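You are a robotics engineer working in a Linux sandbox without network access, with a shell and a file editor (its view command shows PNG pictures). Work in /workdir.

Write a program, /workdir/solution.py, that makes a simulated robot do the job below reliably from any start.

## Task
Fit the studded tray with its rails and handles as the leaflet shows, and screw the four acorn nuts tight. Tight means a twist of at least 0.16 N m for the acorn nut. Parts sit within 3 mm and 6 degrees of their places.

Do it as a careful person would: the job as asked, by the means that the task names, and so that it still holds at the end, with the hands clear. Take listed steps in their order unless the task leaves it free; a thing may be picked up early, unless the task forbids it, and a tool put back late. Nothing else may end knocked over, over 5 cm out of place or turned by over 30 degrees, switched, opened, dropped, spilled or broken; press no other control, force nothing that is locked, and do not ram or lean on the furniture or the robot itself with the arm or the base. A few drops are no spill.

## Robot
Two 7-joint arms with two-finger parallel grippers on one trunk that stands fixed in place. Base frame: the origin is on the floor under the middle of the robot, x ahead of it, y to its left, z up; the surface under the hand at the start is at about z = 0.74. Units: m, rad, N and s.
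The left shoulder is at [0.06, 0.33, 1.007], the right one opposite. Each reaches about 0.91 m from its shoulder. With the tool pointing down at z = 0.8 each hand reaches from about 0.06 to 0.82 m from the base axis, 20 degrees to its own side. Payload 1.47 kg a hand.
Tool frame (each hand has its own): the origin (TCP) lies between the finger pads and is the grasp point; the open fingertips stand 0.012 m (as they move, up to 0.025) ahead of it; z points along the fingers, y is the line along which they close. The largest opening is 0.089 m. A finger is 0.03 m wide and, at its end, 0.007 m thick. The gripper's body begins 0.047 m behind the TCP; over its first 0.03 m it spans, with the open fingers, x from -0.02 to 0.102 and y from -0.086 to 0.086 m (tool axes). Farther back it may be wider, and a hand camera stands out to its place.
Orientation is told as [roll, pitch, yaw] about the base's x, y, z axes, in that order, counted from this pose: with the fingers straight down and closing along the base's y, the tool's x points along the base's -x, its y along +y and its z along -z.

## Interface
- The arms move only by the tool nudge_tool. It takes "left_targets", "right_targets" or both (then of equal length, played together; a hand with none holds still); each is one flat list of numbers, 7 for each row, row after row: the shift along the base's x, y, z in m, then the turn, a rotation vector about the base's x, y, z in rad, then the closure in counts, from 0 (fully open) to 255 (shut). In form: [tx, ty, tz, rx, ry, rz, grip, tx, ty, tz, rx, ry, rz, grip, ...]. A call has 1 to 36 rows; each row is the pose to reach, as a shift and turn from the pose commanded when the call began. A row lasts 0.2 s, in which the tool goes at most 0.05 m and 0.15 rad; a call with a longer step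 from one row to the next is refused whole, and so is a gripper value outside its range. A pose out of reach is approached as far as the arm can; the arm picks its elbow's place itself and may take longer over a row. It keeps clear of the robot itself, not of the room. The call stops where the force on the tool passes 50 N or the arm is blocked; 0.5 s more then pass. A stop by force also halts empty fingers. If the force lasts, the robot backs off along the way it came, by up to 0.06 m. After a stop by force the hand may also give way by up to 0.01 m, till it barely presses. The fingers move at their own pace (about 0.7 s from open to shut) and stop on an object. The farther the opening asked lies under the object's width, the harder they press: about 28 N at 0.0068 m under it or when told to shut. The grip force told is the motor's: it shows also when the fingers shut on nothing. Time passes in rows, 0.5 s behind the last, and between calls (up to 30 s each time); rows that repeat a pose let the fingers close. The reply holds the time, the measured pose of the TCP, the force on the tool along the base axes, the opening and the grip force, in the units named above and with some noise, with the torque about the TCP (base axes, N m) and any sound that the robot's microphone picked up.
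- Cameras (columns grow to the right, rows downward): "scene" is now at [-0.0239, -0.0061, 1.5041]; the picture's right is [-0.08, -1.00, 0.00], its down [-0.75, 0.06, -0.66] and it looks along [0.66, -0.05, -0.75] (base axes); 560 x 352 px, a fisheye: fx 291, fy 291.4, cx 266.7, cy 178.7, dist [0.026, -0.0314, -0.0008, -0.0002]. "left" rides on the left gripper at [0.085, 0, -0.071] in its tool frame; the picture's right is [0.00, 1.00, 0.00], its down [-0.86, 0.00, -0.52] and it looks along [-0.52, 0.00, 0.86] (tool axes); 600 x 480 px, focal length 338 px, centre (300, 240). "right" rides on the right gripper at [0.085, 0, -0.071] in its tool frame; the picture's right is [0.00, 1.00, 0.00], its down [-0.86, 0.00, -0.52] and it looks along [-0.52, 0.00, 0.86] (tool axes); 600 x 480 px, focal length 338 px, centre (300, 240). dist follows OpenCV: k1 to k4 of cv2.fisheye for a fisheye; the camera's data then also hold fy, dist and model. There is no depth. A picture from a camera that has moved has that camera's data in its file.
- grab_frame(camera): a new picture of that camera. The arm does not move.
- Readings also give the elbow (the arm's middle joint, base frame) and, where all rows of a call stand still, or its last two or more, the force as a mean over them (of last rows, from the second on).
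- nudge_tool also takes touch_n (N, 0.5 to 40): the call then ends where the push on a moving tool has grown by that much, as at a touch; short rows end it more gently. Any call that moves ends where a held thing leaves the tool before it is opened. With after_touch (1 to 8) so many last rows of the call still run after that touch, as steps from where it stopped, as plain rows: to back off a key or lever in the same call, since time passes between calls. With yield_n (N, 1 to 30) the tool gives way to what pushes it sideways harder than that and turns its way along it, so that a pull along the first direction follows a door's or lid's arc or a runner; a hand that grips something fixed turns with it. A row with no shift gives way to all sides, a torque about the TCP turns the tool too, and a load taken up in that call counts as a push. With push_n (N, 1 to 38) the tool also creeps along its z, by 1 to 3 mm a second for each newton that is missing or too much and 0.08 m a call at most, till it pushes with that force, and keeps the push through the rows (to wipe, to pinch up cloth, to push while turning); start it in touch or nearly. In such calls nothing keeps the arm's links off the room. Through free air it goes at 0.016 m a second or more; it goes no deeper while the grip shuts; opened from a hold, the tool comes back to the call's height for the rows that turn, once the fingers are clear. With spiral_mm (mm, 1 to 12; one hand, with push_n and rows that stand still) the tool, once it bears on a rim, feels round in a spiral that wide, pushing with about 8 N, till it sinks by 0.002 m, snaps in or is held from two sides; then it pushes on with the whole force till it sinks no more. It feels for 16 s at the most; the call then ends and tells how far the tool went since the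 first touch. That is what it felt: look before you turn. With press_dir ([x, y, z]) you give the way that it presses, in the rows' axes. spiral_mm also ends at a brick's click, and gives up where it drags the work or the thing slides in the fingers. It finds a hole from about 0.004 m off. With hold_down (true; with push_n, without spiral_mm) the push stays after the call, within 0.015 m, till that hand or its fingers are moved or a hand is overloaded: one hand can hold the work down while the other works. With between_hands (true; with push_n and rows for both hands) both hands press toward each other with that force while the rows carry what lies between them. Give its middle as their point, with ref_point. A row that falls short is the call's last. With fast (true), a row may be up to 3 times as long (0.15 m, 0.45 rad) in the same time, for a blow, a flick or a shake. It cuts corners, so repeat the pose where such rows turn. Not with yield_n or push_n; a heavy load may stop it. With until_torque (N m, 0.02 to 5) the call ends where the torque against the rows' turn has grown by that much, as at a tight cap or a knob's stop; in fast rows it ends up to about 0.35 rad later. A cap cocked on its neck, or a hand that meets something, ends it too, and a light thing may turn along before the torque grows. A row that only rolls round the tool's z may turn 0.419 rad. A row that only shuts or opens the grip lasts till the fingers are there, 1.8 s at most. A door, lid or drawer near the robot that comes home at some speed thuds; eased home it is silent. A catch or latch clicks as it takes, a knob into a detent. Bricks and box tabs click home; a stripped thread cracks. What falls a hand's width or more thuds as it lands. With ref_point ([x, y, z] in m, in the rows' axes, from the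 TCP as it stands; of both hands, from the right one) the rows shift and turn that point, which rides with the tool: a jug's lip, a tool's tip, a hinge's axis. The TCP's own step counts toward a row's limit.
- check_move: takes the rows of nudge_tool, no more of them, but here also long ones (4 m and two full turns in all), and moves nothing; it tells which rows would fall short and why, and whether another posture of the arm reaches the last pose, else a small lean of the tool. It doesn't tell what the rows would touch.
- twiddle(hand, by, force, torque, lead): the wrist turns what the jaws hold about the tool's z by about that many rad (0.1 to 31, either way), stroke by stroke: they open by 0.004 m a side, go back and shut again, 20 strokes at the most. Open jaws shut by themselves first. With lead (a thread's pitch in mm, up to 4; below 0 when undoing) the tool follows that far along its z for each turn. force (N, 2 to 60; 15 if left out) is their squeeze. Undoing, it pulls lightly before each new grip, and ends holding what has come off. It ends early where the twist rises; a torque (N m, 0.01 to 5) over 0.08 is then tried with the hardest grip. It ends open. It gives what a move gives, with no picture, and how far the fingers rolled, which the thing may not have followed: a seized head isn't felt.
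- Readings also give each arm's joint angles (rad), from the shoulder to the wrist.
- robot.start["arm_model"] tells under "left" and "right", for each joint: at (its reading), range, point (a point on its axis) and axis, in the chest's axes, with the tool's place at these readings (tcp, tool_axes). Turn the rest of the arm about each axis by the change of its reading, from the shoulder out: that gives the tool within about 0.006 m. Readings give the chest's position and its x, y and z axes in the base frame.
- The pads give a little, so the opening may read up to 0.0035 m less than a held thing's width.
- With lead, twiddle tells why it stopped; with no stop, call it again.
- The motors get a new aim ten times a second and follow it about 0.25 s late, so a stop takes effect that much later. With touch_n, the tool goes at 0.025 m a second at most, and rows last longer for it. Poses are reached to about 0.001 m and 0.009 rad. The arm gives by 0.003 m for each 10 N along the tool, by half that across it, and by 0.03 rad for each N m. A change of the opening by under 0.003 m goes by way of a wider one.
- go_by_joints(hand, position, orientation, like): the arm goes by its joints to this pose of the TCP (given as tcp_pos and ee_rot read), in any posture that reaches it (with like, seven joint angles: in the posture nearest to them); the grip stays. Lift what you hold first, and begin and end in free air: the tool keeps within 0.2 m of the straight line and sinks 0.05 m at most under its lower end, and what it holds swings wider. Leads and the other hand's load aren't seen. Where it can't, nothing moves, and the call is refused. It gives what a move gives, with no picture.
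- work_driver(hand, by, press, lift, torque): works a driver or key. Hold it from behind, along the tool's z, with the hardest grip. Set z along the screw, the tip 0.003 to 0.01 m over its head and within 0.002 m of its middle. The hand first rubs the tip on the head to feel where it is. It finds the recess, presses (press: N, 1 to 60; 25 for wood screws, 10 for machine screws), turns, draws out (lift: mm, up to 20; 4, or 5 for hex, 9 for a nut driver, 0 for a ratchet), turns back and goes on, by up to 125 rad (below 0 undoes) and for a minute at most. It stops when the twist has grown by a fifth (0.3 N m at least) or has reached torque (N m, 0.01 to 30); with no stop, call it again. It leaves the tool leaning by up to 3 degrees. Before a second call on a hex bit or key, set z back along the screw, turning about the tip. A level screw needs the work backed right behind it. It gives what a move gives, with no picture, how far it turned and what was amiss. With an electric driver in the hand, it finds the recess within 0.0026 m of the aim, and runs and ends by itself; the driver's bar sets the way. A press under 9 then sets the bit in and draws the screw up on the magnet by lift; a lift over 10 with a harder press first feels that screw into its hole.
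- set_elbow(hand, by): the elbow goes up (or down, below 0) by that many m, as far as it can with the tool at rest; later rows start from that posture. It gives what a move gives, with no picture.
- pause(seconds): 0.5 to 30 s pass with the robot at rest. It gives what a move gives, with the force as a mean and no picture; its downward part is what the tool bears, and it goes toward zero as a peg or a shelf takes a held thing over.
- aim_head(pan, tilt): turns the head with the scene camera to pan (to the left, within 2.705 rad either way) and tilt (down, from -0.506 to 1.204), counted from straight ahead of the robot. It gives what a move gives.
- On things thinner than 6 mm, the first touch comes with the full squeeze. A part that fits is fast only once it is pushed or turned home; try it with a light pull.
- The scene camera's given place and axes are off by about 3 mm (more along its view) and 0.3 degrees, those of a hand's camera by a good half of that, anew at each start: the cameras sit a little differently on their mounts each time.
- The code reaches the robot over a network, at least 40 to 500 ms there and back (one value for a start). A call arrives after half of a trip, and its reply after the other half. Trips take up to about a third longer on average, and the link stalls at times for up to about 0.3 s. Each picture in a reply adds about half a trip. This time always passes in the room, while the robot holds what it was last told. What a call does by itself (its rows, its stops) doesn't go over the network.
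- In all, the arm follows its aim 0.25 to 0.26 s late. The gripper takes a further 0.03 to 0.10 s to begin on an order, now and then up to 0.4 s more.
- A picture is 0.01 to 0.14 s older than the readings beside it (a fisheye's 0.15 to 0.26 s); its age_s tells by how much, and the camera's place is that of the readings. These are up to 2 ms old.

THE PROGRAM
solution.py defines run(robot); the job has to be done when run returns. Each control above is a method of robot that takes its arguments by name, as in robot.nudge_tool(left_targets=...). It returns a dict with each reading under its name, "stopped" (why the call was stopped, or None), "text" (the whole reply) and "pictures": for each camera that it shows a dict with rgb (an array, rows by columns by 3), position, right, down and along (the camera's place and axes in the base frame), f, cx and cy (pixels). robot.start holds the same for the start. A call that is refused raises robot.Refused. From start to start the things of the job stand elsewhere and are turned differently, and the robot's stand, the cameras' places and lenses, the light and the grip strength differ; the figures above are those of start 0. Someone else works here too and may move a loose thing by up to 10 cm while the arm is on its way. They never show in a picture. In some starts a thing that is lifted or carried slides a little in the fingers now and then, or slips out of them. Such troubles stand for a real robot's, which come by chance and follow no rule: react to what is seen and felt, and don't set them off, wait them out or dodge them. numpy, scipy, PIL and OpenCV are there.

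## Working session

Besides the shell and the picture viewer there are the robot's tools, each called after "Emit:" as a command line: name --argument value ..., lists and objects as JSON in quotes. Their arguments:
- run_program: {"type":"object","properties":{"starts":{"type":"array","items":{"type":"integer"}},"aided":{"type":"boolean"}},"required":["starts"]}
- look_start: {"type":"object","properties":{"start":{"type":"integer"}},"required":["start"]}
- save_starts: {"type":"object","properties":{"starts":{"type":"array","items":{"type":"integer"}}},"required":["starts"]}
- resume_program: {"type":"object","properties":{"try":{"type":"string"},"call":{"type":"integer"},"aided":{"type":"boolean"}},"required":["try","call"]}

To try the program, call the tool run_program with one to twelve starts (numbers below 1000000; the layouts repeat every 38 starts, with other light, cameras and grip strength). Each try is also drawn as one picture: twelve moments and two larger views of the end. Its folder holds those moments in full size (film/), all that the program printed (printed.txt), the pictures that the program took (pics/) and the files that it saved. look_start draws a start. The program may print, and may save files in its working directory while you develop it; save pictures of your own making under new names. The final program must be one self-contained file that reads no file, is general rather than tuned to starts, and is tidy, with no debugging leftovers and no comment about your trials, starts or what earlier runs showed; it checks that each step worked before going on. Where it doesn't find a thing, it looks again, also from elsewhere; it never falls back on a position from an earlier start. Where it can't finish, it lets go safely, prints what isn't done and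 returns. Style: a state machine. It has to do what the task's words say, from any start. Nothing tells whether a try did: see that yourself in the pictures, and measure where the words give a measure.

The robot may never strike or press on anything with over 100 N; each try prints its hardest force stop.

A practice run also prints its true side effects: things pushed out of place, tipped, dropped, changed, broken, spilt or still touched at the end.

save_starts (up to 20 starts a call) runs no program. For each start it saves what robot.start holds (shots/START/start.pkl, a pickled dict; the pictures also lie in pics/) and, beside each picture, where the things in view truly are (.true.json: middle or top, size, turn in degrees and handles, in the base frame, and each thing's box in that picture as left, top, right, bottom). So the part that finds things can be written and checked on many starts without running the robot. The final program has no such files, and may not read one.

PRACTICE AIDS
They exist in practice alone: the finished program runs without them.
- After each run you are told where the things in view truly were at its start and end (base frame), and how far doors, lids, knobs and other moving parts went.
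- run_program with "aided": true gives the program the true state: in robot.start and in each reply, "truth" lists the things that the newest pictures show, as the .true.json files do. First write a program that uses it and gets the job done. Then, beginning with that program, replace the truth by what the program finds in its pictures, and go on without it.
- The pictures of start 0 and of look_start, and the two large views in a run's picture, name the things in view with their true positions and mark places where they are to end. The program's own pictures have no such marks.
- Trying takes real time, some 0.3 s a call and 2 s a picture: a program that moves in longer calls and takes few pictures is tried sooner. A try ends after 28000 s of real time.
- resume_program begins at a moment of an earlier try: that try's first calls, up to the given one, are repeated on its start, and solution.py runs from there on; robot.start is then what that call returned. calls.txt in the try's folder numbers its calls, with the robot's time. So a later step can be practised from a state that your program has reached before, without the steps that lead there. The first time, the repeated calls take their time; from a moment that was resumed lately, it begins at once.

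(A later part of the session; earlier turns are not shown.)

View /workdir/tmp/a.png

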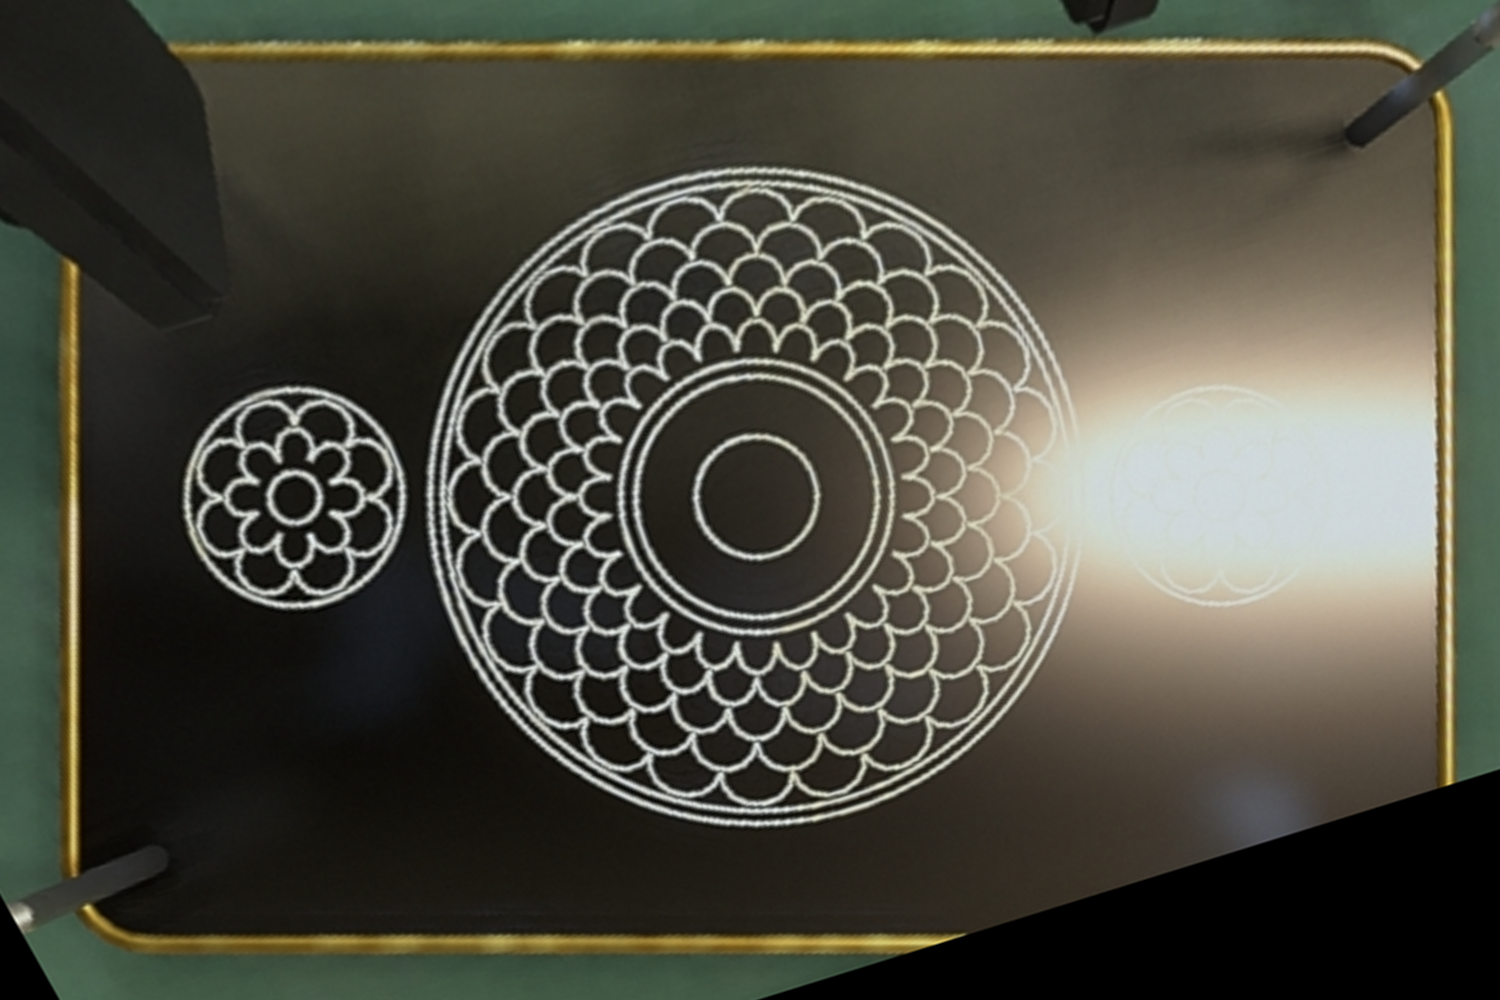

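```bash
cd /workdir && cat tools.py && cat src/core.py && cat src/collect.py
```

```text
import pickle, json, numpy as np, cv2
from PIL import Image
def load(i):
    return pickle.load(open(f'/workdir/shots/{i}/start.pkl','rb'))
def truth(i):
    out=[]
    for c in ['scene','left','right']:
        for t in json.load(open(f'/workdir/shots/{i}/pics/000_{c}.true.json'))['things']:
            if not any(t['name']==o['name'] and t['centre']==o['centre'] for o in out): out.append(t)
    return out
def pk(p): return pickle.load(open(p,'rb'))
def sheet(ims,out,cols=3,scale=1):
    h=max(i.shape[0] for i in ims); w=max(i.shape[1] for i in ims)
    rows=-(-len(ims)//cols)
    S=np.zeros((rows*h,cols*w,3),np.uint8)
    for k,i in enumerate(ims):
        if i.ndim==2: i=np.dstack([i]*3)
        S[k//cols*h:k//cols*h+i.shape[0],k%cols*w:k%cols*w+i.shape[1]]=i
    if scale!=1: S=cv2.resize(S,None,fx=scale,fy=scale,interpolation=cv2.INTER_CUBIC if scale>1 else cv2.INTER_AREA)
    Image.fromarray(S).save(out)
def proj(pic,P):
    d=np.asarray(P,float)-pic['position']
    z=d@pic['along']
    return np.stack([pic['cx']+pic['f']*(d@pic['right'])/z, pic['cy']+pic['f']*(d@pic['down'])/z],-1)
def crop(pic,P,half=60,sc=5,flip=True,marks=()):
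    u,v=proj(pic,P)
    M=np.array([[sc,0,(half-u)*sc],[0,sc,(half-v)*sc]],float)
    im=cv2.warpAffine(pic['rgb'],M,(2*half*sc,2*half*sc),flags=cv2.INTER_CUBIC)
    for m in marks:
        q=proj(pic,m); cv2.circle(im,(int((q[0]-u+half)*sc),int((q[1]-v+half)*sc)),2,(255,0,255),-1)
    return np.ascontiguousarray(im[::-1,::-1]) if flip else im
def dataset(path):
    D=pk(path)
    for d in D: d['pic']['rgb']=cv2.imdecode(d['pic']['rgb'],1)
    return D
import itertools

import cv2
import numpy as np
from scipy.spatial.transform import Rotation

UP = np.array([0.0, 0.0, 1.0])
TOOL_DOWN = np.diag([-1.0, 1.0, -1.0])


def unit(v):
    v = np.asarray(v, float)
    return v / np.maximum(np.linalg.norm(v, axis=-1, keepdims=True), 1e-12)


def heading(angle):
    return np.array([np.cos(angle), np.sin(angle), 0.0])


def azimuth(v):
    return np.arctan2(v[1], v[0])


def wrap(angle):
    return (angle + np.pi) % (2 * np.pi) - np.pi


def turn(rotvec):
    return cv2.Rodrigues(np.asarray(rotvec, float))[0]


def rotvec(matrix):
    return Rotation.from_matrix(matrix).as_rotvec()


def cross(a, b):
    return np.array([a[1] * b[2] - a[2] * b[1], a[2] * b[0] - a[0] * b[2], a[0] * b[1] - a[1] * b[0]])


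def tool_axes(side, pitch=0.0):
    """Tool pointing down with its camera toward the azimuth side; a positive pitch raises the camera."""
    return turn(UP * (side + np.pi)) @ turn([0.0, pitch, 0.0]) @ TOOL_DOWN


class Trouble(Exception):
    pass


class Arm:
    OPEN = 0.089
    UPPER, FORE, FORE_DIP, WRIST_OUT, WRIST_BACK = 0.2977, 0.351, 0.222, 0.076, 0.247

    def __init__(self, rig, name):
        self.rig, self.name = rig, name
        self.side = 1 if name == 'left' else -1
        self.shoulder = np.array(rig.state['chest position']) + rig.robot.start['arm_model'][name]['point'][0]
        self.gap = self.width

    def reading(self, key):
        return np.array(self.rig.state[f'{self.name}_{key}'], float)

    @property
    def p(self):
        return self.reading('tcp_pos')

    @property
    def R(self):
        return Rotation.from_euler('xyz', self.reading('ee_rot')).as_matrix() @ TOOL_DOWN

    @property
    def width(self):
        return float(self.reading('gripper_width'))

    def posture(self, p, z):
        """With the elbow up: shoulder-wrist distance, elbow, forearm direction and wrist offset direction."""
        out = unit((p - self.shoulder) * [1, 1, 0])
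        for _ in range(4):
            span = p - self.WRIST_BACK * z - self.WRIST_OUT * out - self.shoulder
            stretch = np.linalg.norm(span)
            along = span / stretch
            above = unit(UP - along[2] * along)
            d = np.clip(stretch, 0.1, self.UPPER + self.FORE - 1e-4)
            a = (d * d + self.UPPER ** 2 - self.FORE ** 2) / (2 * d)
            h = np.sqrt(max(self.UPPER ** 2 - a * a, 0.0))
            dip = np.arctan2(h, d - a) + self.FORE_DIP
            fore = np.cos(dip) * along - np.sin(dip) * above
            out = unit(fore - (fore @ z) * z)
        return stretch, self.shoulder + a * along + h * above, fore, out

    def twist(self, p, R):
        out = self.posture(p, R[:, 2])[3]
        return np.arctan2(cross(out, R[:, 0]) @ R[:, 2], out @ R[:, 0])

    def ease(self, p, R):
        """How far inside its limits the arm is at this pose: 1 is comfortable, below 0 out of reach."""
        z = R[:, 2]
        stretch, _, fore, out = self.posture(p, z)
        twist = np.arctan2(cross(out, R[:, 0]) @ z, out @ R[:, 0])
        bend = np.arccos(np.clip(fore @ z, -1, 1))
        roll = np.arccos(np.clip(out @ unit(UP - fore[2] * fore), -1, 1))
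        return min((0.638 - stretch) / 0.05, (stretch - 0.15) / 0.05, (2.65 - abs(twist)) / 0.4,
                   (bend - 0.35) / 0.3, (2.3 - bend) / 0.3, (1.9 - roll) / 0.5, 1.0)

    def route(self, waypoints, step=0.045):
        """Row poses through the waypoints; the wrist goes the way round that keeps it off its stop."""
        p0, R0 = self.p, self.R
        joint = -self.side * self.reading('joint angles')[6]
        t0 = joint + wrap(self.twist(p0, R0) - joint)
        poses = []
        for p1, R1 in waypoints:
            t1 = self.twist(p1, R1)
            z0, z1 = R0[:, 2], R1[:, 2]
            lean = unit(cross(z0, z1)) * np.arccos(np.clip(z0 @ z1, -1, 1))
            roll = rotvec((turn(lean) @ R0).T @ R1)[2]
            if np.linalg.norm(p1 - p0) > 0.02 or abs(roll) > 0.3:
                roll += 2 * np.pi * np.round((t1 - t0 - roll) / (2 * np.pi))
            count = int(np.ceil(max(np.linalg.norm(p1 - p0) / step, np.hypot(roll, np.linalg.norm(lean)) / 0.14, 1)))
            for s in np.arange(1, count + 1) / count:
                poses.append((p0 + s * (p1 - p0), turn(s * lean) @ R0 @ turn([0, 0, s * roll])))
            p0, R0, t0 = p1, R1, t1
        return poses

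    def rows(self, poses, gaps=None):
        p0, R0 = self.p, self.R
        gaps = gaps or [self.gap] * len(poses)
        rows = [[*(p - p0), *rotvec(R @ R0.T), np.clip(255 * (1 - gap / self.OPEN), 0, 255)]
                for (p, R), gap in zip(poses, gaps)]
        return {f'{self.name}_targets': [float(v) for row in rows for v in row]}

    def play(self, poses, gaps=None, **options):
        reply = self.rig.call('nudge_tool', **self.rows(poses, gaps), **options)
        if gaps:
            self.gap = gaps[-1]
        return reply

    def go(self, *waypoints, step=0.045, settle=1):
        for _ in range(8):
            poses = self.route(waypoints, step)
            count = next((i for i, (_, R) in enumerate(poses) if np.linalg.norm(rotvec(R @ self.R.T)) > 2.9), len(poses))
            count = min(count, 36 - settle)
            last = count == len(poses)
            waypoints = [w for w in waypoints if any(np.allclose(w[0], p) and np.allclose(w[1], R, atol=1e-4) for p, R in poses[count:])]
            reply = self.play(poses[:count] + [poses[count - 1]] * (settle if last else 0))
            if reply['stopped'] or any('out of reach' in key for key in reply):
                return False
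            if last:
                return True
        return False


class Rig:
    def __init__(self, robot):
        self.robot, self.state = robot, robot.start
        self.arms = [Arm(self, 'left'), Arm(self, 'right')]

    def call(self, control, **arguments):
        reply = getattr(self.robot, control)(**arguments)
        if 'left_tcp_pos' in reply:
            self.state = reply
        return reply
import pickle, time
def run(robot):
    rig=Rig(robot); log=open('log.txt','w'); data=[]; t0=time.time()
    def P(*a): log.write(' '.join(str(x) for x in a)+'\n'); log.flush()
    T={}
    def note(r):
        for t in r.get('truth',[]):
            L=T.setdefault(t['name'],[])
            if not any(np.linalg.norm(np.array(t['centre'])-o['centre'])<0.004 for o in L): L.append(t)
    note(robot.start)
    def park(a): a.gap=0.089; a.go((a.p*[1,1,0]+[0,0,max(a.p[2],0.98)],a.R),(np.array([0.32,a.side*0.5,1.03]),tool_axes(-a.side*2.0)))
    def shot(a,tag,p,R):
        ok=a.go((p,R),settle=2)
        r=rig.call('grab_frame',camera=a.name); note(r)
        data.append(dict(tag=tag,hand=a.name,pic=r['pictures'][a.name],truth=r['truth'],read={k:v for k,v in rig.state.items() if k not in('pictures','truth','text')}))
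        st,el,_,_=a.posture(p,R[:,2])
        P(tag,a.name,ok,'err %.4f'%np.linalg.norm(a.p-p),'ease %.2f st %.3f tw %.2f'%(a.ease(p,R),st,a.twist(p,R)),a.reading('joint angles'),'elbow',np.round(a.reading('elbow')-el,3),rig.state['clock'],[k+str(v) for k,v in rig.state.items() if 'reach' in k])
    def view(a,tag,target,side,dist,pitch=0.0,off=0.1):
        best=None
        for k,(ds,dp) in enumerate(sorted(itertools.product([0,0.4,-0.4,0.8,-0.8,1.2,-1.2],[0,0.25,0.5,0.75]),key=lambda x:abs(x[0])+3*x[1])):
            R=tool_axes(side+ds,pitch); toward=unit((target-a.shoulder)*[1,1,0])
            R=turn(cross(toward,UP)*dp)@R
            ang=0.546-off
            cam=target-dist*(R@np.array([-np.sin(ang),0,np.cos(ang)])); p=cam-R@np.array([0.085,0,-0.071])
            if a.ease(p,R)>0.2 and (p+0.025*R[:,2])[2]>0.84: return shot(a,tag,p,R)
        P(tag,'no view')
    tray=T['studded tray'][0]; rails=np.mean([t['centre'] for t in T['side rail']],axis=0); bc=np.array([rails[0]-0.14,rails[1],0.752])
    park(rig.arms[1]); 
    rig.call('aim_head',pan=0.0,tilt=0.95)
    for a in rig.arms:
        s=a.side
        if s>0: park(a); r=rig.call('grab_frame',camera='scene'); note(r); data.append(dict(tag='scene',hand='scene',pic=r['pictures']['scene'],truth=r['truth']))
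        view(a,'survey',bc+[-0.08,s*0.22,0],-s*1.57,0.36,0.3,0.2)
        view(a,'survey',bc+[0.08,s*0.22,0],s*1.57,0.36,0.3,0.2)
        view(a,'survey',bc+[0.0,s*0.2,0],0,0.38,0.35,0.2)
        c=np.array(tray['centre'])*[1,1,0]+[0,0,0.76]
        for side,d,pi in [(s*1.7,0.24,0),(s*0.3,0.2,0.3),(-s*1.2,0.24,0),(-s*2.6,0.24,-0.25),(-s*1.6,0.2,0.4)]:
            view(a,'tray',c,side,d,pi,0.15)
        things=[t for n in ('brass baluster','acorn nut','arched handle') for t in T.get(n,[]) if (t['centre'][1]-bc[1])*s>0]
        things.sort(key=lambda t:t['centre'][0])
        for k,t in enumerate(things):
            c=np.array(t['centre']); az=azimuth(c-a.shoulder)
            for sd in ([0.8,-0.8] if k%2 else [-0.8,0.8]):
                view(a,t['name']+str(t['centre']),c,az+sd,0.2,0,0.1)
        park(a)
    for d in data:
        d['pic']=dict(d['pic']); d['pic']['rgb']=cv2.imencode('.png',d['pic']['rgb'])[1]
    pickle.dump(data,open('data.pkl','wb')); P('real',time.time()-t0)
```

```bash
cd /workdir && cat tmp/layouts.txt | cut -c1-420 | head -120; ls; ls runs; ls tmp
```

```text
-- 0 [0.4183, 0.1982, 1.0836] [0.4333, -0.1632, 1.0674] [0.0, 0.0001, 1.0069] [-0.077, 0.846]
   studded  (0.585 -0.020 0.784|-90,0) [0.274, 0.178, 0.064]
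   green wo (0.615 -0.020 0.750|-90,0) [0.6, 0.36, 0.02]
   side rai (0.733 -0.020 0.764|-90,0) (0.777 -0.020 0.764|-90,0) [0.258, 0.018, 0.008]
   arched h (0.493 0.290 0.772|68,5) (0.585 -0.210 0.777|0,0) [0.162, 0.018, 0.05]
   brass ba (0.415 0.029 0.754|59,0) (0.740 0.190 0.766|104,0) (0.759 0.154 0.766|-145,0) (0.420 0.280 0.754|98,0) [0.018, 0.018, 0.028]
   acorn nu (0.448 -0.138 0.767|87,0) (0.752 -0.213 0.767|-120,0) (0.484 -0.291 0.767|-94,0) (0.598 -0.277 0.767|-61,0) [0.025, 0.025, 0.03]
   other [('tumbler', [0.675, -0.382, 0.769])]
-- 1 [0.5382, 0.3554, 1.0014] [0.4476, -0.118, 1.0582] [0.0001, -0.0, 1.0069] [0.309, 1.201]
   studded  (0.509 0.102 0.784|89,0) [0.274, 0.178, 0.064]
   green wo (0.565 0.080 0.750|-90,0) [0.6, 0.36, 0.02]
   side rai (0.683 0.080 0.764|-90,0) (0.727 0.080 0.764|-90,0) [0.258, 0.018, 0.008]
   arched h (0.470 0.435 0.771|49,6) (0.673 -0.131 0.777|179,0) [0.162, 0.018, 0.05]
   brass ba (0.362 0.261 0.749|-91,90) (0.539 0.264 0.766|-96,0) (0.365 0.333 0.754|152,0) (0.580 0.279 0.766|-134,0) [0.018, 0.018, 0.028]
   acorn nu (0.659 -0.254 0.752|-148,134) (0.566 -0.254 0.752|-172,134) (0.516 -0.260 0.755|169,0) (0.569 -0.076 0.767|28,0) [0.025, 0.025, 0.03]
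   other [('tumbler', [0.625, -0.282, 0.769]), ('unfinished tray', [0.775, 0.575, 0.761])]
-- 2 [0.4088, 0.2171, 1.0795] [0.4318, -0.1664, 1.0017] [0.0001, 0.0, 1.0071] [0.133, 0.822]
   studded  (0.535 0.030 0.784|-90,0) [0.274, 0.178, 0.064]
   green wo (0.565 0.030 0.750|-90,0) [0.6, 0.36, 0.02]
   side rai (0.683 0.030 0.764|-90,0) (0.727 0.030 0.764|-90,0) [0.258, 0.018, 0.008]
   arched h (0.380 0.119 0.772|110,5) (0.535 -0.160 0.777|0,0) [0.162, 0.018, 0.05]
   brass ba (0.360 0.306 0.749|-93,90) (0.359 0.223 0.754|100,0) (0.577 0.239 0.766|105,0) (0.442 0.266 0.766|-131,0) [0.018, 0.018, 0.028]
   acorn nu (0.399 0.009 0.767|-63,0) (0.371 -0.191 0.755|179,0) (0.414 -0.215 0.767|-60,0) (0.476 -0.305 0.755|-135,0) [0.025, 0.025, 0.03]
   other [('tumbler', [0.625, -0.332, 0.769]), ('tumbler', [0.625, -0.413, 0.769])]
-- 3 [0.3758, 0.2705, 1.0773] [0.4908, -0.099, 1.0027] [0.0001, 0.0, 1.007] [0.182, 1.004]
   studded  (0.517 0.105 0.784|-87,0) [0.274, 0.178, 0.064]
   green wo (0.615 0.080 0.750|-90,0) [0.6, 0.36, 0.02]
   side rai (0.733 0.080 0.764|-90,0) (0.777 0.080 0.764|-90,0) [0.258, 0.018, 0.008]
   arched h (0.585 0.270 0.777|0,0) (0.622 -0.115 0.777|6,0) [0.162, 0.018, 0.05]
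   brass ba (0.412 0.333 0.754|-114,0) (0.646 0.137 0.766|81,0) (0.464 0.356 0.766|58,0) (0.555 0.393 0.754|101,0) [0.018, 0.018, 0.028]
   acorn nu (0.640 -0.071 0.767|93,0) (0.407 -0.100 0.752|113,90) (0.651 -0.216 0.767|-54,0) (0.745 -0.190 0.767|-115,0) [0.025, 0.025, 0.03]
   other [('tumbler', [0.675, -0.282, 0.769]), ('tumbler', [0.675, -0.363, 0.769])]
-- 4 [0.382, 0.2611, 1.0846] [0.4761, -0.1175, 1.0051] [0.0001, 0.0001, 1.0069] [0.604, 0.838]
   studded  (0.585 0.127 0.784|-92,0) [0.274, 0.178, 0.064]
   green wo (0.615 0.126 0.750|-92,0) [0.6, 0.36, 0.02]
   side rai (0.733 0.123 0.764|-92,0) (0.777 0.122 0.764|-92,0) [0.258, 0.018, 0.008]
   arched h (0.595 0.345 0.777|-3,0) (0.613 -0.035 0.777|-2,0) [0.162, 0.018, 0.05]
   brass ba (0.527 0.453 0.749|178,90) (0.459 0.360 0.766|7,0) (0.592 0.289 0.766|-74,0) (0.778 0.336 0.766|-16,0) [0.018, 0.018, 0.028]
   acorn nu (0.430 -0.083 0.767|111,0) (0.728 -0.175 0.767|32,0) (0.412 -0.147 0.755|-111,0) (0.747 -0.063 0.767|-15,0) [0.025, 0.025, 0.03]
   other [('tumbler', [0.675, -0.232, 0.769]), ('tumbler', [0.675, -0.313, 0.769])]
-- 5 [0.448, 0.1155, 1.0214] [0.3938, -0.243, 1.0446] [0.0, -0.0, 1.0068] [0.272, 1.068]
   studded  (0.535 -0.070 0.784|-90,0) [0.274, 0.178, 0.064]
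   green wo (0.565 -0.070 0.750|-90,0) [0.6, 0.36, 0.02]
   side rai (0.683 -0.070 0.764|-90,0) (0.727 -0.070 0.764|-90,0) [0.258, 0.018, 0.008]
   arched h (0.535 0.120 0.777|0,0) (0.566 -0.302 0.777|25,0) [0.162, 0.018, 0.05]
   brass ba (0.426 0.135 0.766|-107,0) (0.466 0.215 0.766|95,0) (0.411 0.271 0.754|65,0) (0.588 0.170 0.766|75,0) [0.018, 0.018, 0.028]
   acorn nu (0.685 -0.292 0.767|-15,0) (0.472 -0.411 0.755|-133,0) (0.388 -0.203 0.767|131,0) (0.732 -0.271 0.767|176,0) [0.025, 0.025, 0.03]
   other [('tumbler', [0.625, -0.432, 0.769])]
-- 6 [0.4306, 0.1699, 0.998] [0.427, -0.1789, 1.0813] [0.0001, 0.0, 1.0071] [0.213, 0.853]
   studded  (0.554 0.041 0.784|-15,0) [0.274, 0.178, 0.064]
   green wo (0.619 0.047 0.750|-90,0) [0.6, 0.36, 0.02]
   side rai (0.737 0.047 0.764|-90,0) (0.781 0.047 0.764|-90,0) [0.258, 0.018, 0.008]
   arched h (0.589 0.237 0.777|0,0) (0.586 -0.192 0.776|-80,0) [0.162, 0.018, 0.05]
   brass ba (0.544 0.329 0.766|70,0) (0.418 0.320 0.754|146,0) (0.543 0.285 0.766|-1,0) (0.578 0.195 0.766|116,0) [0.018, 0.018, 0.028]
   acorn nu (0.516 -0.252 0.767|82,0) (0.741 -0.292 0.752|-78,135) (0.443 -0.217 0.767|24,0) (0.714 -0.142 0.767|-157,0) [0.025, 0.025, 0.03]
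   other [('tumbler', [0.675, -0.332, 0.769])]
-- 7 [0.3891, 0.046, 1.0805] [0.3971, -0.2379, 1.0387] [-0.0001, 0.0, 1.0069] [-0.225, 1.047]
   studded  (0.413 -0.107 0.784|90,0) [0.274, 0.178, 0.064]
   green wo (0.506 -0.068 0.750|-90,0) [0.6, 0.36, 0.02]
   side rai (0.624 -0.067 0.764|-90,0) (0.668 -0.067 0.764|-90,0) [0.258, 0.018, 0.008]
   arched h (0.475 0.122 0.777|0,0) (0.480 -0.276 0.777|178,0) [0.162, 0.018, 0.05]
   brass ba (0.354 0.275 0.754|-148,0) (0.509 0.182 0.766|-78,0) (0.331 0.186 0.766|27,0) (0.603 0.093 0.766|9,0) [0.018, 0.018, 0.028]
   acorn nu (0.353 -0.361 0.767|-79,0) (0.594 -0.343 0.767|-33,0) (0.579 -0.145 0.767|22,0) (0.646 -0.329 0.767|71,0) [0.025, 0.025, 0.03]
   other [('tumbler', [0.575, -0.432, 0.769]), ('tumbler', [0.656, -0.432, 0.769])]
-- 8 [0.3714, 0.2762, 1.0864] [0.4542, -0.089, 1.0359] [0.0001, 0.0002, 1.007] [0.353, 0.986]
   studded  (0.449 0.085 0.784|-6,0) [0.274, 0.178, 0.064]
   green wo (0.515 0.130 0.750|-90,0) [0.6, 0.36, 0.02]
   side rai (0.633 0.130 0.764|-90,0) (0.677 0.130 0.764|-90,0) [0.258, 0.018, 0.008]
   arched h (0.498 0.294 0.777|-126,0) (0.660 -0.182 0.748|-168,92) [0.162, 0.018, 0.05]
   brass ba (0.691 0.302 0.766|141,0) (0.362 0.287 0.766|-22,0) (0.345 0.379 0.766|-115,0) (0.482 0.449 0.754|-9,0) [0.018, 0.018, 0.028]
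   acorn nu (0.643 -0.110 0.767|-16,0) (0.448 -0.072 0.767|-81,0) (0.516 -0.096 0.767|14,0) (0.692 -0.061 0.767|47,0) [0.025, 0.025, 0.03]
   other [('tumbler', [0.575, -0.232, 0.769]), ('tumbler', [0.575, -0.313, 0.769])]
-- 9 [0.4865, 0.4108, 1.0585] [0.4592, -0.058, 1.0278] [-0.0001, 0.0001, 1.007] [-0.178, 0.906]
   studded  (0.585 0.130 0.784|-90,0) [0.274, 0.178, 0.064]
   green wo (0.615 0.130 0.750|-90,0) [0.6, 0.36, 0.02]
   side rai (0.733 0.130 0.764|-90,0) (0.777 0.130 0.764|-90,0) [0.258, 0.018, 0.008]
   arched h (0.585 0.320 0.777|0,0) (0.800 -0.120 0.772|-2,5) [0.162, 0.018, 0.05]
   brass ba (0.716 0.295 0.766|137,0) (0.480 0.339 0.766|-26,0) (0.497 0.464 0.754|134,0) (0.413 0.288 0.749|-91,90) [0.018, 0.018, 0.028]
   acorn nu (0.457 -0.148 0.767|163,0) (0.517 -0.200 0.755|155,0) (0.438 -0.099 0.767|174,0) (0.684 -0.070 0.767|-25,0) [0.025, 0.025, 0.03]
   other [('tumbler', [0.675, -0.232, 0.769]), ('tumbler', [0.675, -0.313, 0.769])]
-- 10 [0.3575, 0.1598, 1.1043] [0.439, -0.1463, 1.0363] [0.0001, -0.0002, 1.0072] [-0.089, 1.056]
   studded  (0.493 -0.047 0.784|-94,0) [0.274, 0.178, 0.064]
   green wo (0.565 0.030 0.750|-90,0) [0.6, 0.36, 0.02]
   side rai (0.683 0.030 0.764|-90,0) (0.727 0.030 0.764|-90,0) [0.258, 0.018, 0.008]
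   arched h (0.486 0.197 0.777|179,0) (0.709 -0.276 0.748|-163,92) [0.162, 0.018, 0.05]
   brass ba (0.501 0.259 0.766|17,0) (0.419 0.353 0.754|-138,0) (0.359 0.188 0.754|-46,0) (0.427 0.146 0.766|-32,0) [0.018, 0.018, 0.028]
   acorn nu (0.363 0.053 0.755|54,0) (0.439 -0.306 0.755|177,0) (0.366 -0.298 0.755|148,0) (0.506 -0.322 0.755|160,0) [0.025, 0.025, 0.03]
   other [('tumbler', [0.625, -0.332, 0.769]), ('tumbler', [0.625, -0.413, 0.769])]
-- 11 [0.4579, 0.2747, 1.032] [0.3687, -0.1319, 1.0854] [-0.0, 0.0001, 1.007] [-0.311, 0.89]
   studded  (0.435 0.080 0.784|-90,0) [0.274, 0.178, 0.064]
   green wo (0.465 0.080 0.750|-90,0) [0.6, 0.36, 0.02]
   side rai (0.583 0.080 0.764|-90,0) (0.627 0.080 0.764|-90,0) [0.258, 0.018, 0.008]
   arched h (0.305 0.120 0.777|-80,0) (0.435 -0.110 0.777|0,0) [0.162, 0.018, 0.05]
   brass ba (0.546 0.286 0.766|59,0) (0.263 0.237 0.754|97,0) (0.632 0.253 0.766|5,0) (0.360 0.389 0.754|4,0) [0.018, 0.018, 0.028]
   acorn nu (0.300 -0.178 0.767|-113,0) (0.392 -0.150 0.767|-147,0) (0.340 -0.280 0.755|-144,0) (0.341 -0.256 0.752|-150,134) [0.025, 0.025, 0.03]
   other [('tumbler', [0.525, -0.282, 0.769]), ('tumbler', [0.525, -0.363, 0.769])]
-- 12 [0.4349, 0.158, 1.019] [0.3545, -0.1659, 1.0976] [0.0001, 0.0001, 1.0069] [0.267, 1.047]
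   studded  (0.442 -0.075 0.784|-124,0) [0.274, 0.178, 0.064]
   green wo (0.515 -0.070 0.750|-90,0) [0.6, 0.36, 0.02]
   side rai (0.633 -0.070 0.764|-90,0) (0.677 -0.070 0.764|-90,0) [0.258, 0.018, 0.008]
   arched h (0.485 0.120 0.777|0,0) (0.427 -0.360 0.772|-79,5) [0.162, 0.018, 0.05]
   brass ba (0.676 0.174 0.766|29,0) (0.355 0.121 0.766|153,0) (0.403 0.174 0.766|-40,0) (0.360 0.258 0.754|57,0) [0.018, 0.018, 0.028]
   acorn nu (0.680 -0.243 0.767|47,0) (0.354 -0.414 0.755|-168,0) (0.593 -0.404 0.752|155,134) (0.339 -0.278 0.767|7,0) [0.025, 0.025, 0.03]
   other []
-- 13 [0.3977, 0.2364, 1.068] [0.4501, -0.1073, 1.0256] [0.0001, -0.0001, 1.0072] [-0.014, 1.042]
   studded  (0.485 0.073 0.784|-89,0) [0.274, 0.178, 0.064]
   green wo (0.515 0.073 0.750|-89,0) [0.6, 0.36, 0.02]
   side rai (0.633 0.074 0.764|-89,0) (0.677 0.075 0.764|-89,0) [0.258, 0.018, 0.008]
   arched h (0.506 0.262 0.777|-4,0) (0.351 -0.076 0.777|-95,0) [0.162, 0.018, 0.05]
   brass ba (0.356 0.432 0.754|52,0) (0.377 0.295 0.766|-146,0) (0.364 0.365 0.766|-45,0) (0.458 0.411 0.754|102,0) [0.018, 0.018, 0.028]
   acorn nu (0.566 -0.225 0.767|-180,0) (0.651 -0.127 0.767|136,0) (0.453 -0.265 0.755|-71,0) (0.419 -0.202 0.767|-153,0) [0.025, 0.025, 0.03]
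   other [('tumbler', [0.575, -0.282, 0.769]), ('tumbler', [0.656, -0.282, 0.769])]
-- 14 [0.3715, 0.1237, 1.0928] [0.4173, -0.2003, 1.0446] [-0.0001, 0.0, 1.007] [-0.487, 0.944]
   studded  (0.580 -0.072 0.784|-108,0) [0.274, 0.178, 0.064]
   green wo (0.665 -0.070 0.750|-90,0) [0.6, 0.36, 0.02]
   side rai (0.783 -0.070 0.764|-90,0) (0.827 -0.070 0.764|-90,0) [0.258, 0.018, 0.008]
   arched h (0.635 0.120 0.777|0,0) (0.635 -0.260 0.777|0,0) [0.162, 0.018, 0.05]
   brass ba (0.740 0.137 0.766|-175,0) (0.736 -0.099 0.766|-16,0) (0.542 0.222 0.766|-129,0) (0.516 0.146 0.766|-164,0) [0.018, 0.018, 0.028]
   acorn nu (0.577 -0.314 0.767|-78,0) (0.616 -0.423 0.755|-2,0) (0.490 -0.405 0.752|0,134) (0.716 -0.306 0.767|77,0) [0.025, 0.025, 0.03]
   other []
base0.py
pics
runs
shots
solution.py
src
start0
tmp
tools.py
003_start0
004_start0
005_start0
006_start0
007_start0
008_start0
009_start0
010_start0
011_start1
011_start22
011_start31
011_start8
a.png
b.png
c1.py
c2.py
layouts.txt
m0.png
m1.png
```

```bash
cd /workdir && cat tmp/layouts.txt | cut -c1-420 | tail -n +121 | grep -v "green wo\|side rai\|other" | sed 's/\[0.[0-9]*, 0.[0-9]*, 0.[0-9]*\]$//' | sed 's/^\(-- [0-9]*\).*/\1/'
```

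```text
-- 15
   studded  (0.395 0.004 0.784|9,0) 
   arched h (0.406 0.227 0.777|0,0) (0.406 -0.155 0.777|180,0) 
   brass ba (0.402 0.311 0.766|39,0) (0.571 0.274 0.766|21,0) (0.598 0.200 0.766|-159,0) (0.644 0.246 0.766|-44,0) 
   acorn nu (0.593 -0.169 0.767|158,0) (0.352 -0.204 0.767|114,0) (0.468 -0.291 0.755|79,0) (0.423 -0.283 0.755|63,0) 
-- 16
   studded  (0.485 -0.070 0.784|-90,0) 
   arched h (0.335 0.245 0.765|79,0) (0.658 -0.377 0.765|6,0) 
   brass ba (0.392 0.092 0.766|-174,0) (0.352 -0.029 0.766|161,0) (0.313 -0.078 0.754|-73,0) (0.411 0.244 0.749|0,90) 
   acorn nu (0.354 -0.343 0.767|-173,0) (0.650 -0.277 0.767|125,0) (0.366 -0.163 0.767|75,0) (0.504 -0.254 0.767|39,0) 
-- 17
   studded  (0.435 -0.020 0.784|-90,0) 
   arched h (0.435 0.170 0.777|0,0) (0.273 -0.314 0.765|100,0) 
   brass ba (0.403 0.273 0.766|-121,0) (0.464 0.220 0.766|116,0) (0.325 0.301 0.749|-2,90) (0.268 0.066 0.749|-88,90) 
   acorn nu (0.546 -0.227 0.767|-116,0) (0.608 -0.235 0.767|-44,0) (0.251 -0.041 0.752|-136,134) (0.459 -0.345 0.755|-41,0) 
-- 18
   studded  (0.585 0.080 0.784|-90,0) 
   arched h (0.537 0.273 0.777|-169,0) (0.561 -0.270 0.765|-27,0) 
   brass ba (0.740 0.311 0.766|179,0) (0.590 0.326 0.766|-45,0) (0.538 0.432 0.754|-177,0) (0.448 0.412 0.754|73,0) 
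   acorn nu (0.410 -0.215 0.755|150,0) (0.676 -0.137 0.767|-153,0) (0.537 -0.122 0.767|-9,0) (0.401 -0.043 0.752|-113,134) 
-- 19
   studded  (0.635 0.080 0.784|-90,0) 
   arched h (0.701 0.261 0.777|-164,0) (0.635 -0.110 0.777|0,0) 
   brass ba (0.519 0.003 0.766|-88,0) (0.567 0.349 0.766|33,0) (0.723 0.327 0.766|37,0) (0.472 0.238 0.754|-134,0) 
   acorn nu (0.514 -0.212 0.767|87,0) (0.822 -0.158 0.767|117,0) (0.619 -0.250 0.755|176,0) (0.693 -0.155 0.767|-48,0) 
-- 20
   studded  (0.637 0.025 0.784|-89,0) 
   arched h (0.561 0.384 0.765|-153,0) (0.641 -0.165 0.777|1,0) 
   brass ba (0.484 0.286 0.766|-169,0) (0.503 0.250 0.766|78,0) (0.475 0.178 0.754|-6,0) (0.679 0.195 0.766|-89,0) 
   acorn nu (0.657 -0.227 0.767|120,0) (0.596 -0.294 0.755|142,0) (0.519 -0.147 0.767|159,0) (0.471 -0.103 0.755|25,0) 
-- 21
   studded  (0.535 0.080 0.784|-90,0) 
   arched h (0.435 0.403 0.765|7,0) (0.580 -0.155 0.777|90,0) 
   brass ba (0.371 0.123 0.754|-59,0) (0.655 0.287 0.766|-8,0) (0.647 0.032 0.766|103,0) (0.729 0.251 0.766|-38,0) 
   acorn nu (0.718 -0.093 0.767|153,0) (0.363 -0.158 0.755|6,0) (0.500 -0.235 0.755|-10,0) (0.445 -0.186 0.767|-123,0) 
-- 22
   studded  (0.635 -0.070 0.784|-90,0) 
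   arched h (0.539 0.147 0.776|-177,1) (0.597 -0.335 0.772|71,5) 
   brass ba (0.459 0.048 0.749|-91,90) (0.824 0.138 0.766|9,0) (0.460 0.093 0.749|-90,90) (0.603 0.257 0.754|9,0) 
   acorn nu (0.460 -0.217 0.752|90,90) (0.501 -0.057 0.767|104,0) (0.493 -0.321 0.767|-85,0) (0.533 -0.394 0.755|100,0) 
-- 23
   studded  (0.435 -0.070 0.784|-90,0) 
   arched h (0.377 0.142 0.777|10,0) (0.365 -0.276 0.777|144,0) 
   brass ba (0.486 0.177 0.766|141,0) (0.265 0.242 0.754|-10,0) (0.367 0.254 0.754|87,0) (0.263 0.055 0.749|88,90) 
   acorn nu (0.567 -0.279 0.767|53,0) (0.306 -0.176 0.767|-60,0) (0.296 -0.065 0.767|-114,0) (0.367 -0.404 0.752|155,134) 
-- 24
   studded  (0.472 0.126 0.784|-90,0) 
   arched h (0.525 0.294 0.777|178,0) (0.481 -0.232 0.772|-94,5) 
   brass ba (0.329 0.192 0.766|-76,0) (0.436 0.455 0.754|65,0) (0.344 0.310 0.766|46,0) (0.326 0.457 0.749|0,90) 
   acorn nu (0.342 -0.149 0.767|-170,0) (0.384 -0.065 0.767|-1,0) (0.390 -0.209 0.755|48,0) (0.609 -0.111 0.767|-114,0) 
-- 25
   studded  (0.483 -0.073 0.784|-92,0) 
   arched h (0.377 0.124 0.772|161,5) (0.345 -0.401 0.772|-100,5) 
   brass ba (0.434 0.280 0.754|-33,0) (0.364 0.219 0.766|64,0) (0.679 0.133 0.766|106,0) (0.366 0.061 0.766|98,0) 
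   acorn nu (0.627 -0.347 0.767|32,0) (0.332 -0.182 0.767|-1,0) (0.678 -0.290 0.767|-171,0) (0.591 -0.270 0.767|74,0) 
-- 26
   studded  (0.373 0.034 0.784|73,0) 
   arched h (0.435 0.220 0.777|0,0) (0.435 -0.160 0.777|0,0) 
   brass ba (0.316 0.325 0.766|4,0) (0.399 0.316 0.766|38,0) (0.548 0.142 0.766|57,0) (0.633 0.238 0.766|12,0) 
   acorn nu (0.554 -0.252 0.767|109,0) (0.385 -0.283 0.755|-45,0) (0.444 -0.253 0.767|-123,0) (0.577 -0.161 0.767|108,0) 
-- 27
   studded  (0.485 0.130 0.784|-90,0) 
   arched h (0.564 0.367 0.777|9,0) (0.638 -0.139 0.777|24,0) 
   brass ba (0.334 0.441 0.754|-137,0) (0.368 0.322 0.766|-136,0) (0.384 0.478 0.754|161,0) (0.594 0.291 0.766|21,0) 
   acorn nu (0.311 0.161 0.755|91,0) (0.410 -0.214 0.755|-99,0) (0.348 -0.194 0.755|78,0) (0.371 -0.039 0.767|-163,0) 
-- 28
   studded  (0.485 -0.020 0.784|-90,0) 
   arched h (0.485 0.170 0.777|0,0) (0.485 -0.210 0.777|0,0) 
   brass ba (0.309 0.195 0.749|89,90) (0.633 0.229 0.766|51,0) (0.420 0.258 0.766|-156,0) (0.374 0.160 0.766|180,0) 
   acorn nu (0.656 -0.183 0.767|-105,0) (0.492 -0.351 0.755|119,0) (0.327 -0.331 0.755|-53,0) (0.449 -0.278 0.767|167,0) 
-- 29
   studded  (0.495 -0.005 0.784|92,0) 
   arched h (0.485 0.170 0.777|0,0) (0.485 -0.210 0.777|0,0) 
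   brass ba (0.325 0.291 0.749|-121,90) (0.320 0.085 0.754|97,0) (0.421 0.302 0.754|-169,0) (0.455 0.208 0.766|119,0) 
   acorn nu (0.347 -0.141 0.767|69,0) (0.601 -0.297 0.767|86,0) (0.393 -0.333 0.755|-10,0) (0.484 -0.332 0.755|101,0) 
-- 30
   studded  (0.535 0.080 0.784|-90,0) 
   arched h (0.401 0.086 0.777|-90,0) (0.450 -0.125 0.777|-8,0) 
   brass ba (0.365 0.306 0.749|-90,90) (0.661 0.323 0.766|-7,0) (0.432 0.263 0.766|-166,0) (0.357 0.343 0.754|39,0) 
   acorn nu (0.401 -0.196 0.767|-25,0) (0.518 -0.272 0.752|8,134) (0.670 -0.084 0.767|24,0) (0.715 -0.198 0.767|50,0) 
-- 31
   studded  (0.435 0.030 0.784|-90,0) 
   arched h (0.343 0.271 0.777|-114,0) (0.435 -0.160 0.777|0,0) 
   brass ba (0.318 0.152 0.766|-52,0) (0.511 0.232 0.766|6,0) (0.292 0.089 0.766|-54,0) (0.321 0.384 0.754|123,0) 
   acorn nu (0.590 -0.188 0.767|-6,0) (0.597 -0.296 0.755|-174,52) (0.523 -0.258 0.767|59,0) (0.312 -0.213 0.767|95,0) 
-- 32
   studded  (0.435 0.080 0.784|-90,0) 
   arched h (0.435 0.270 0.777|0,0) (0.418 -0.148 0.777|33,0) 
   brass ba (0.320 0.185 0.766|-94,0) (0.666 0.261 0.749|-90,90) (0.259 0.382 0.754|-87,0) (0.340 0.304 0.766|-11,0) 
   acorn nu (0.317 0.041 0.767|-65,0) (0.497 -0.233 0.755|-6,0) (0.300 -0.028 0.767|29,0) (0.374 -0.242 0.755|-106,0) 
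-- 33
   studded  (0.588 0.148 0.784|92,0) 
   arched h (0.585 0.320 0.777|0,0) (0.585 -0.060 0.777|0,0) 
   brass ba (0.441 0.332 0.766|-3,0) (0.569 0.452 0.754|71,0) (0.768 0.323 0.766|-114,0) (0.517 0.440 0.754|-156,0) 
   acorn nu (0.469 -0.035 0.767|71,0) (0.567 -0.096 0.767|13,0) (0.410 0.017 0.755|90,0) (0.776 -0.089 0.767|52,0) 
-- 34
   studded  (0.435 0.097 0.784|-90,0) 
   arched h (0.496 0.297 0.777|7,0) (0.337 -0.265 0.765|-9,0) 
   brass ba (0.352 0.297 0.766|12,0) (0.386 0.262 0.766|-103,0) (0.287 0.389 0.766|48,0) (0.318 0.205 0.766|-41,0) 
   acorn nu (0.597 -0.167 0.767|-1,0) (0.288 -0.010 0.767|-40,0) (0.433 -0.187 0.767|52,0) (0.491 -0.200 0.767|-93,0) 
-- 35
   studded  (0.435 0.080 0.784|-90,0) 
   arched h (0.351 0.397 0.772|-166,5) (0.507 -0.108 0.777|-173,0) 
   brass ba (0.313 0.226 0.766|-56,0) (0.256 0.212 0.754|-100,0) (0.598 0.295 0.766|-171,0) (0.391 0.279 0.766|-107,0) 
   acorn nu (0.347 -0.261 0.755|3,0) (0.304 -0.238 0.755|-14,0) (0.407 -0.189 0.767|19,0) (0.457 -0.271 0.755|44,0) 
-- 36
   studded  (0.585 -0.020 0.784|-90,0) 
   arched h (0.609 0.163 0.777|176,0) (0.641 -0.235 0.777|26,0) 
   brass ba (0.775 0.195 0.766|-86,0) (0.450 0.301 0.754|87,0) (0.473 0.149 0.766|143,0) (0.481 0.210 0.766|145,0) 
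   acorn nu (0.408 -0.287 0.752|71,90) (0.443 -0.174 0.767|-155,0) (0.438 -0.040 0.767|118,0) (0.641 -0.380 0.752|95,135) 
-- 37
   studded  (0.459 0.021 0.784|0,0) 
   arched h (0.517 0.162 0.777|172,0) (0.486 -0.122 0.777|2,0) 
   brass ba (0.462 0.283 0.766|151,0) (0.331 0.158 0.766|-24,0) (0.309 0.375 0.754|159,0) (0.505 0.268 0.766|158,0) 
   acorn nu (0.519 -0.290 0.755|72,0) (0.385 -0.248 0.755|77,0) (0.466 -0.211 0.767|-121,0) (0.642 -0.179 0.767|-27,0) 
```

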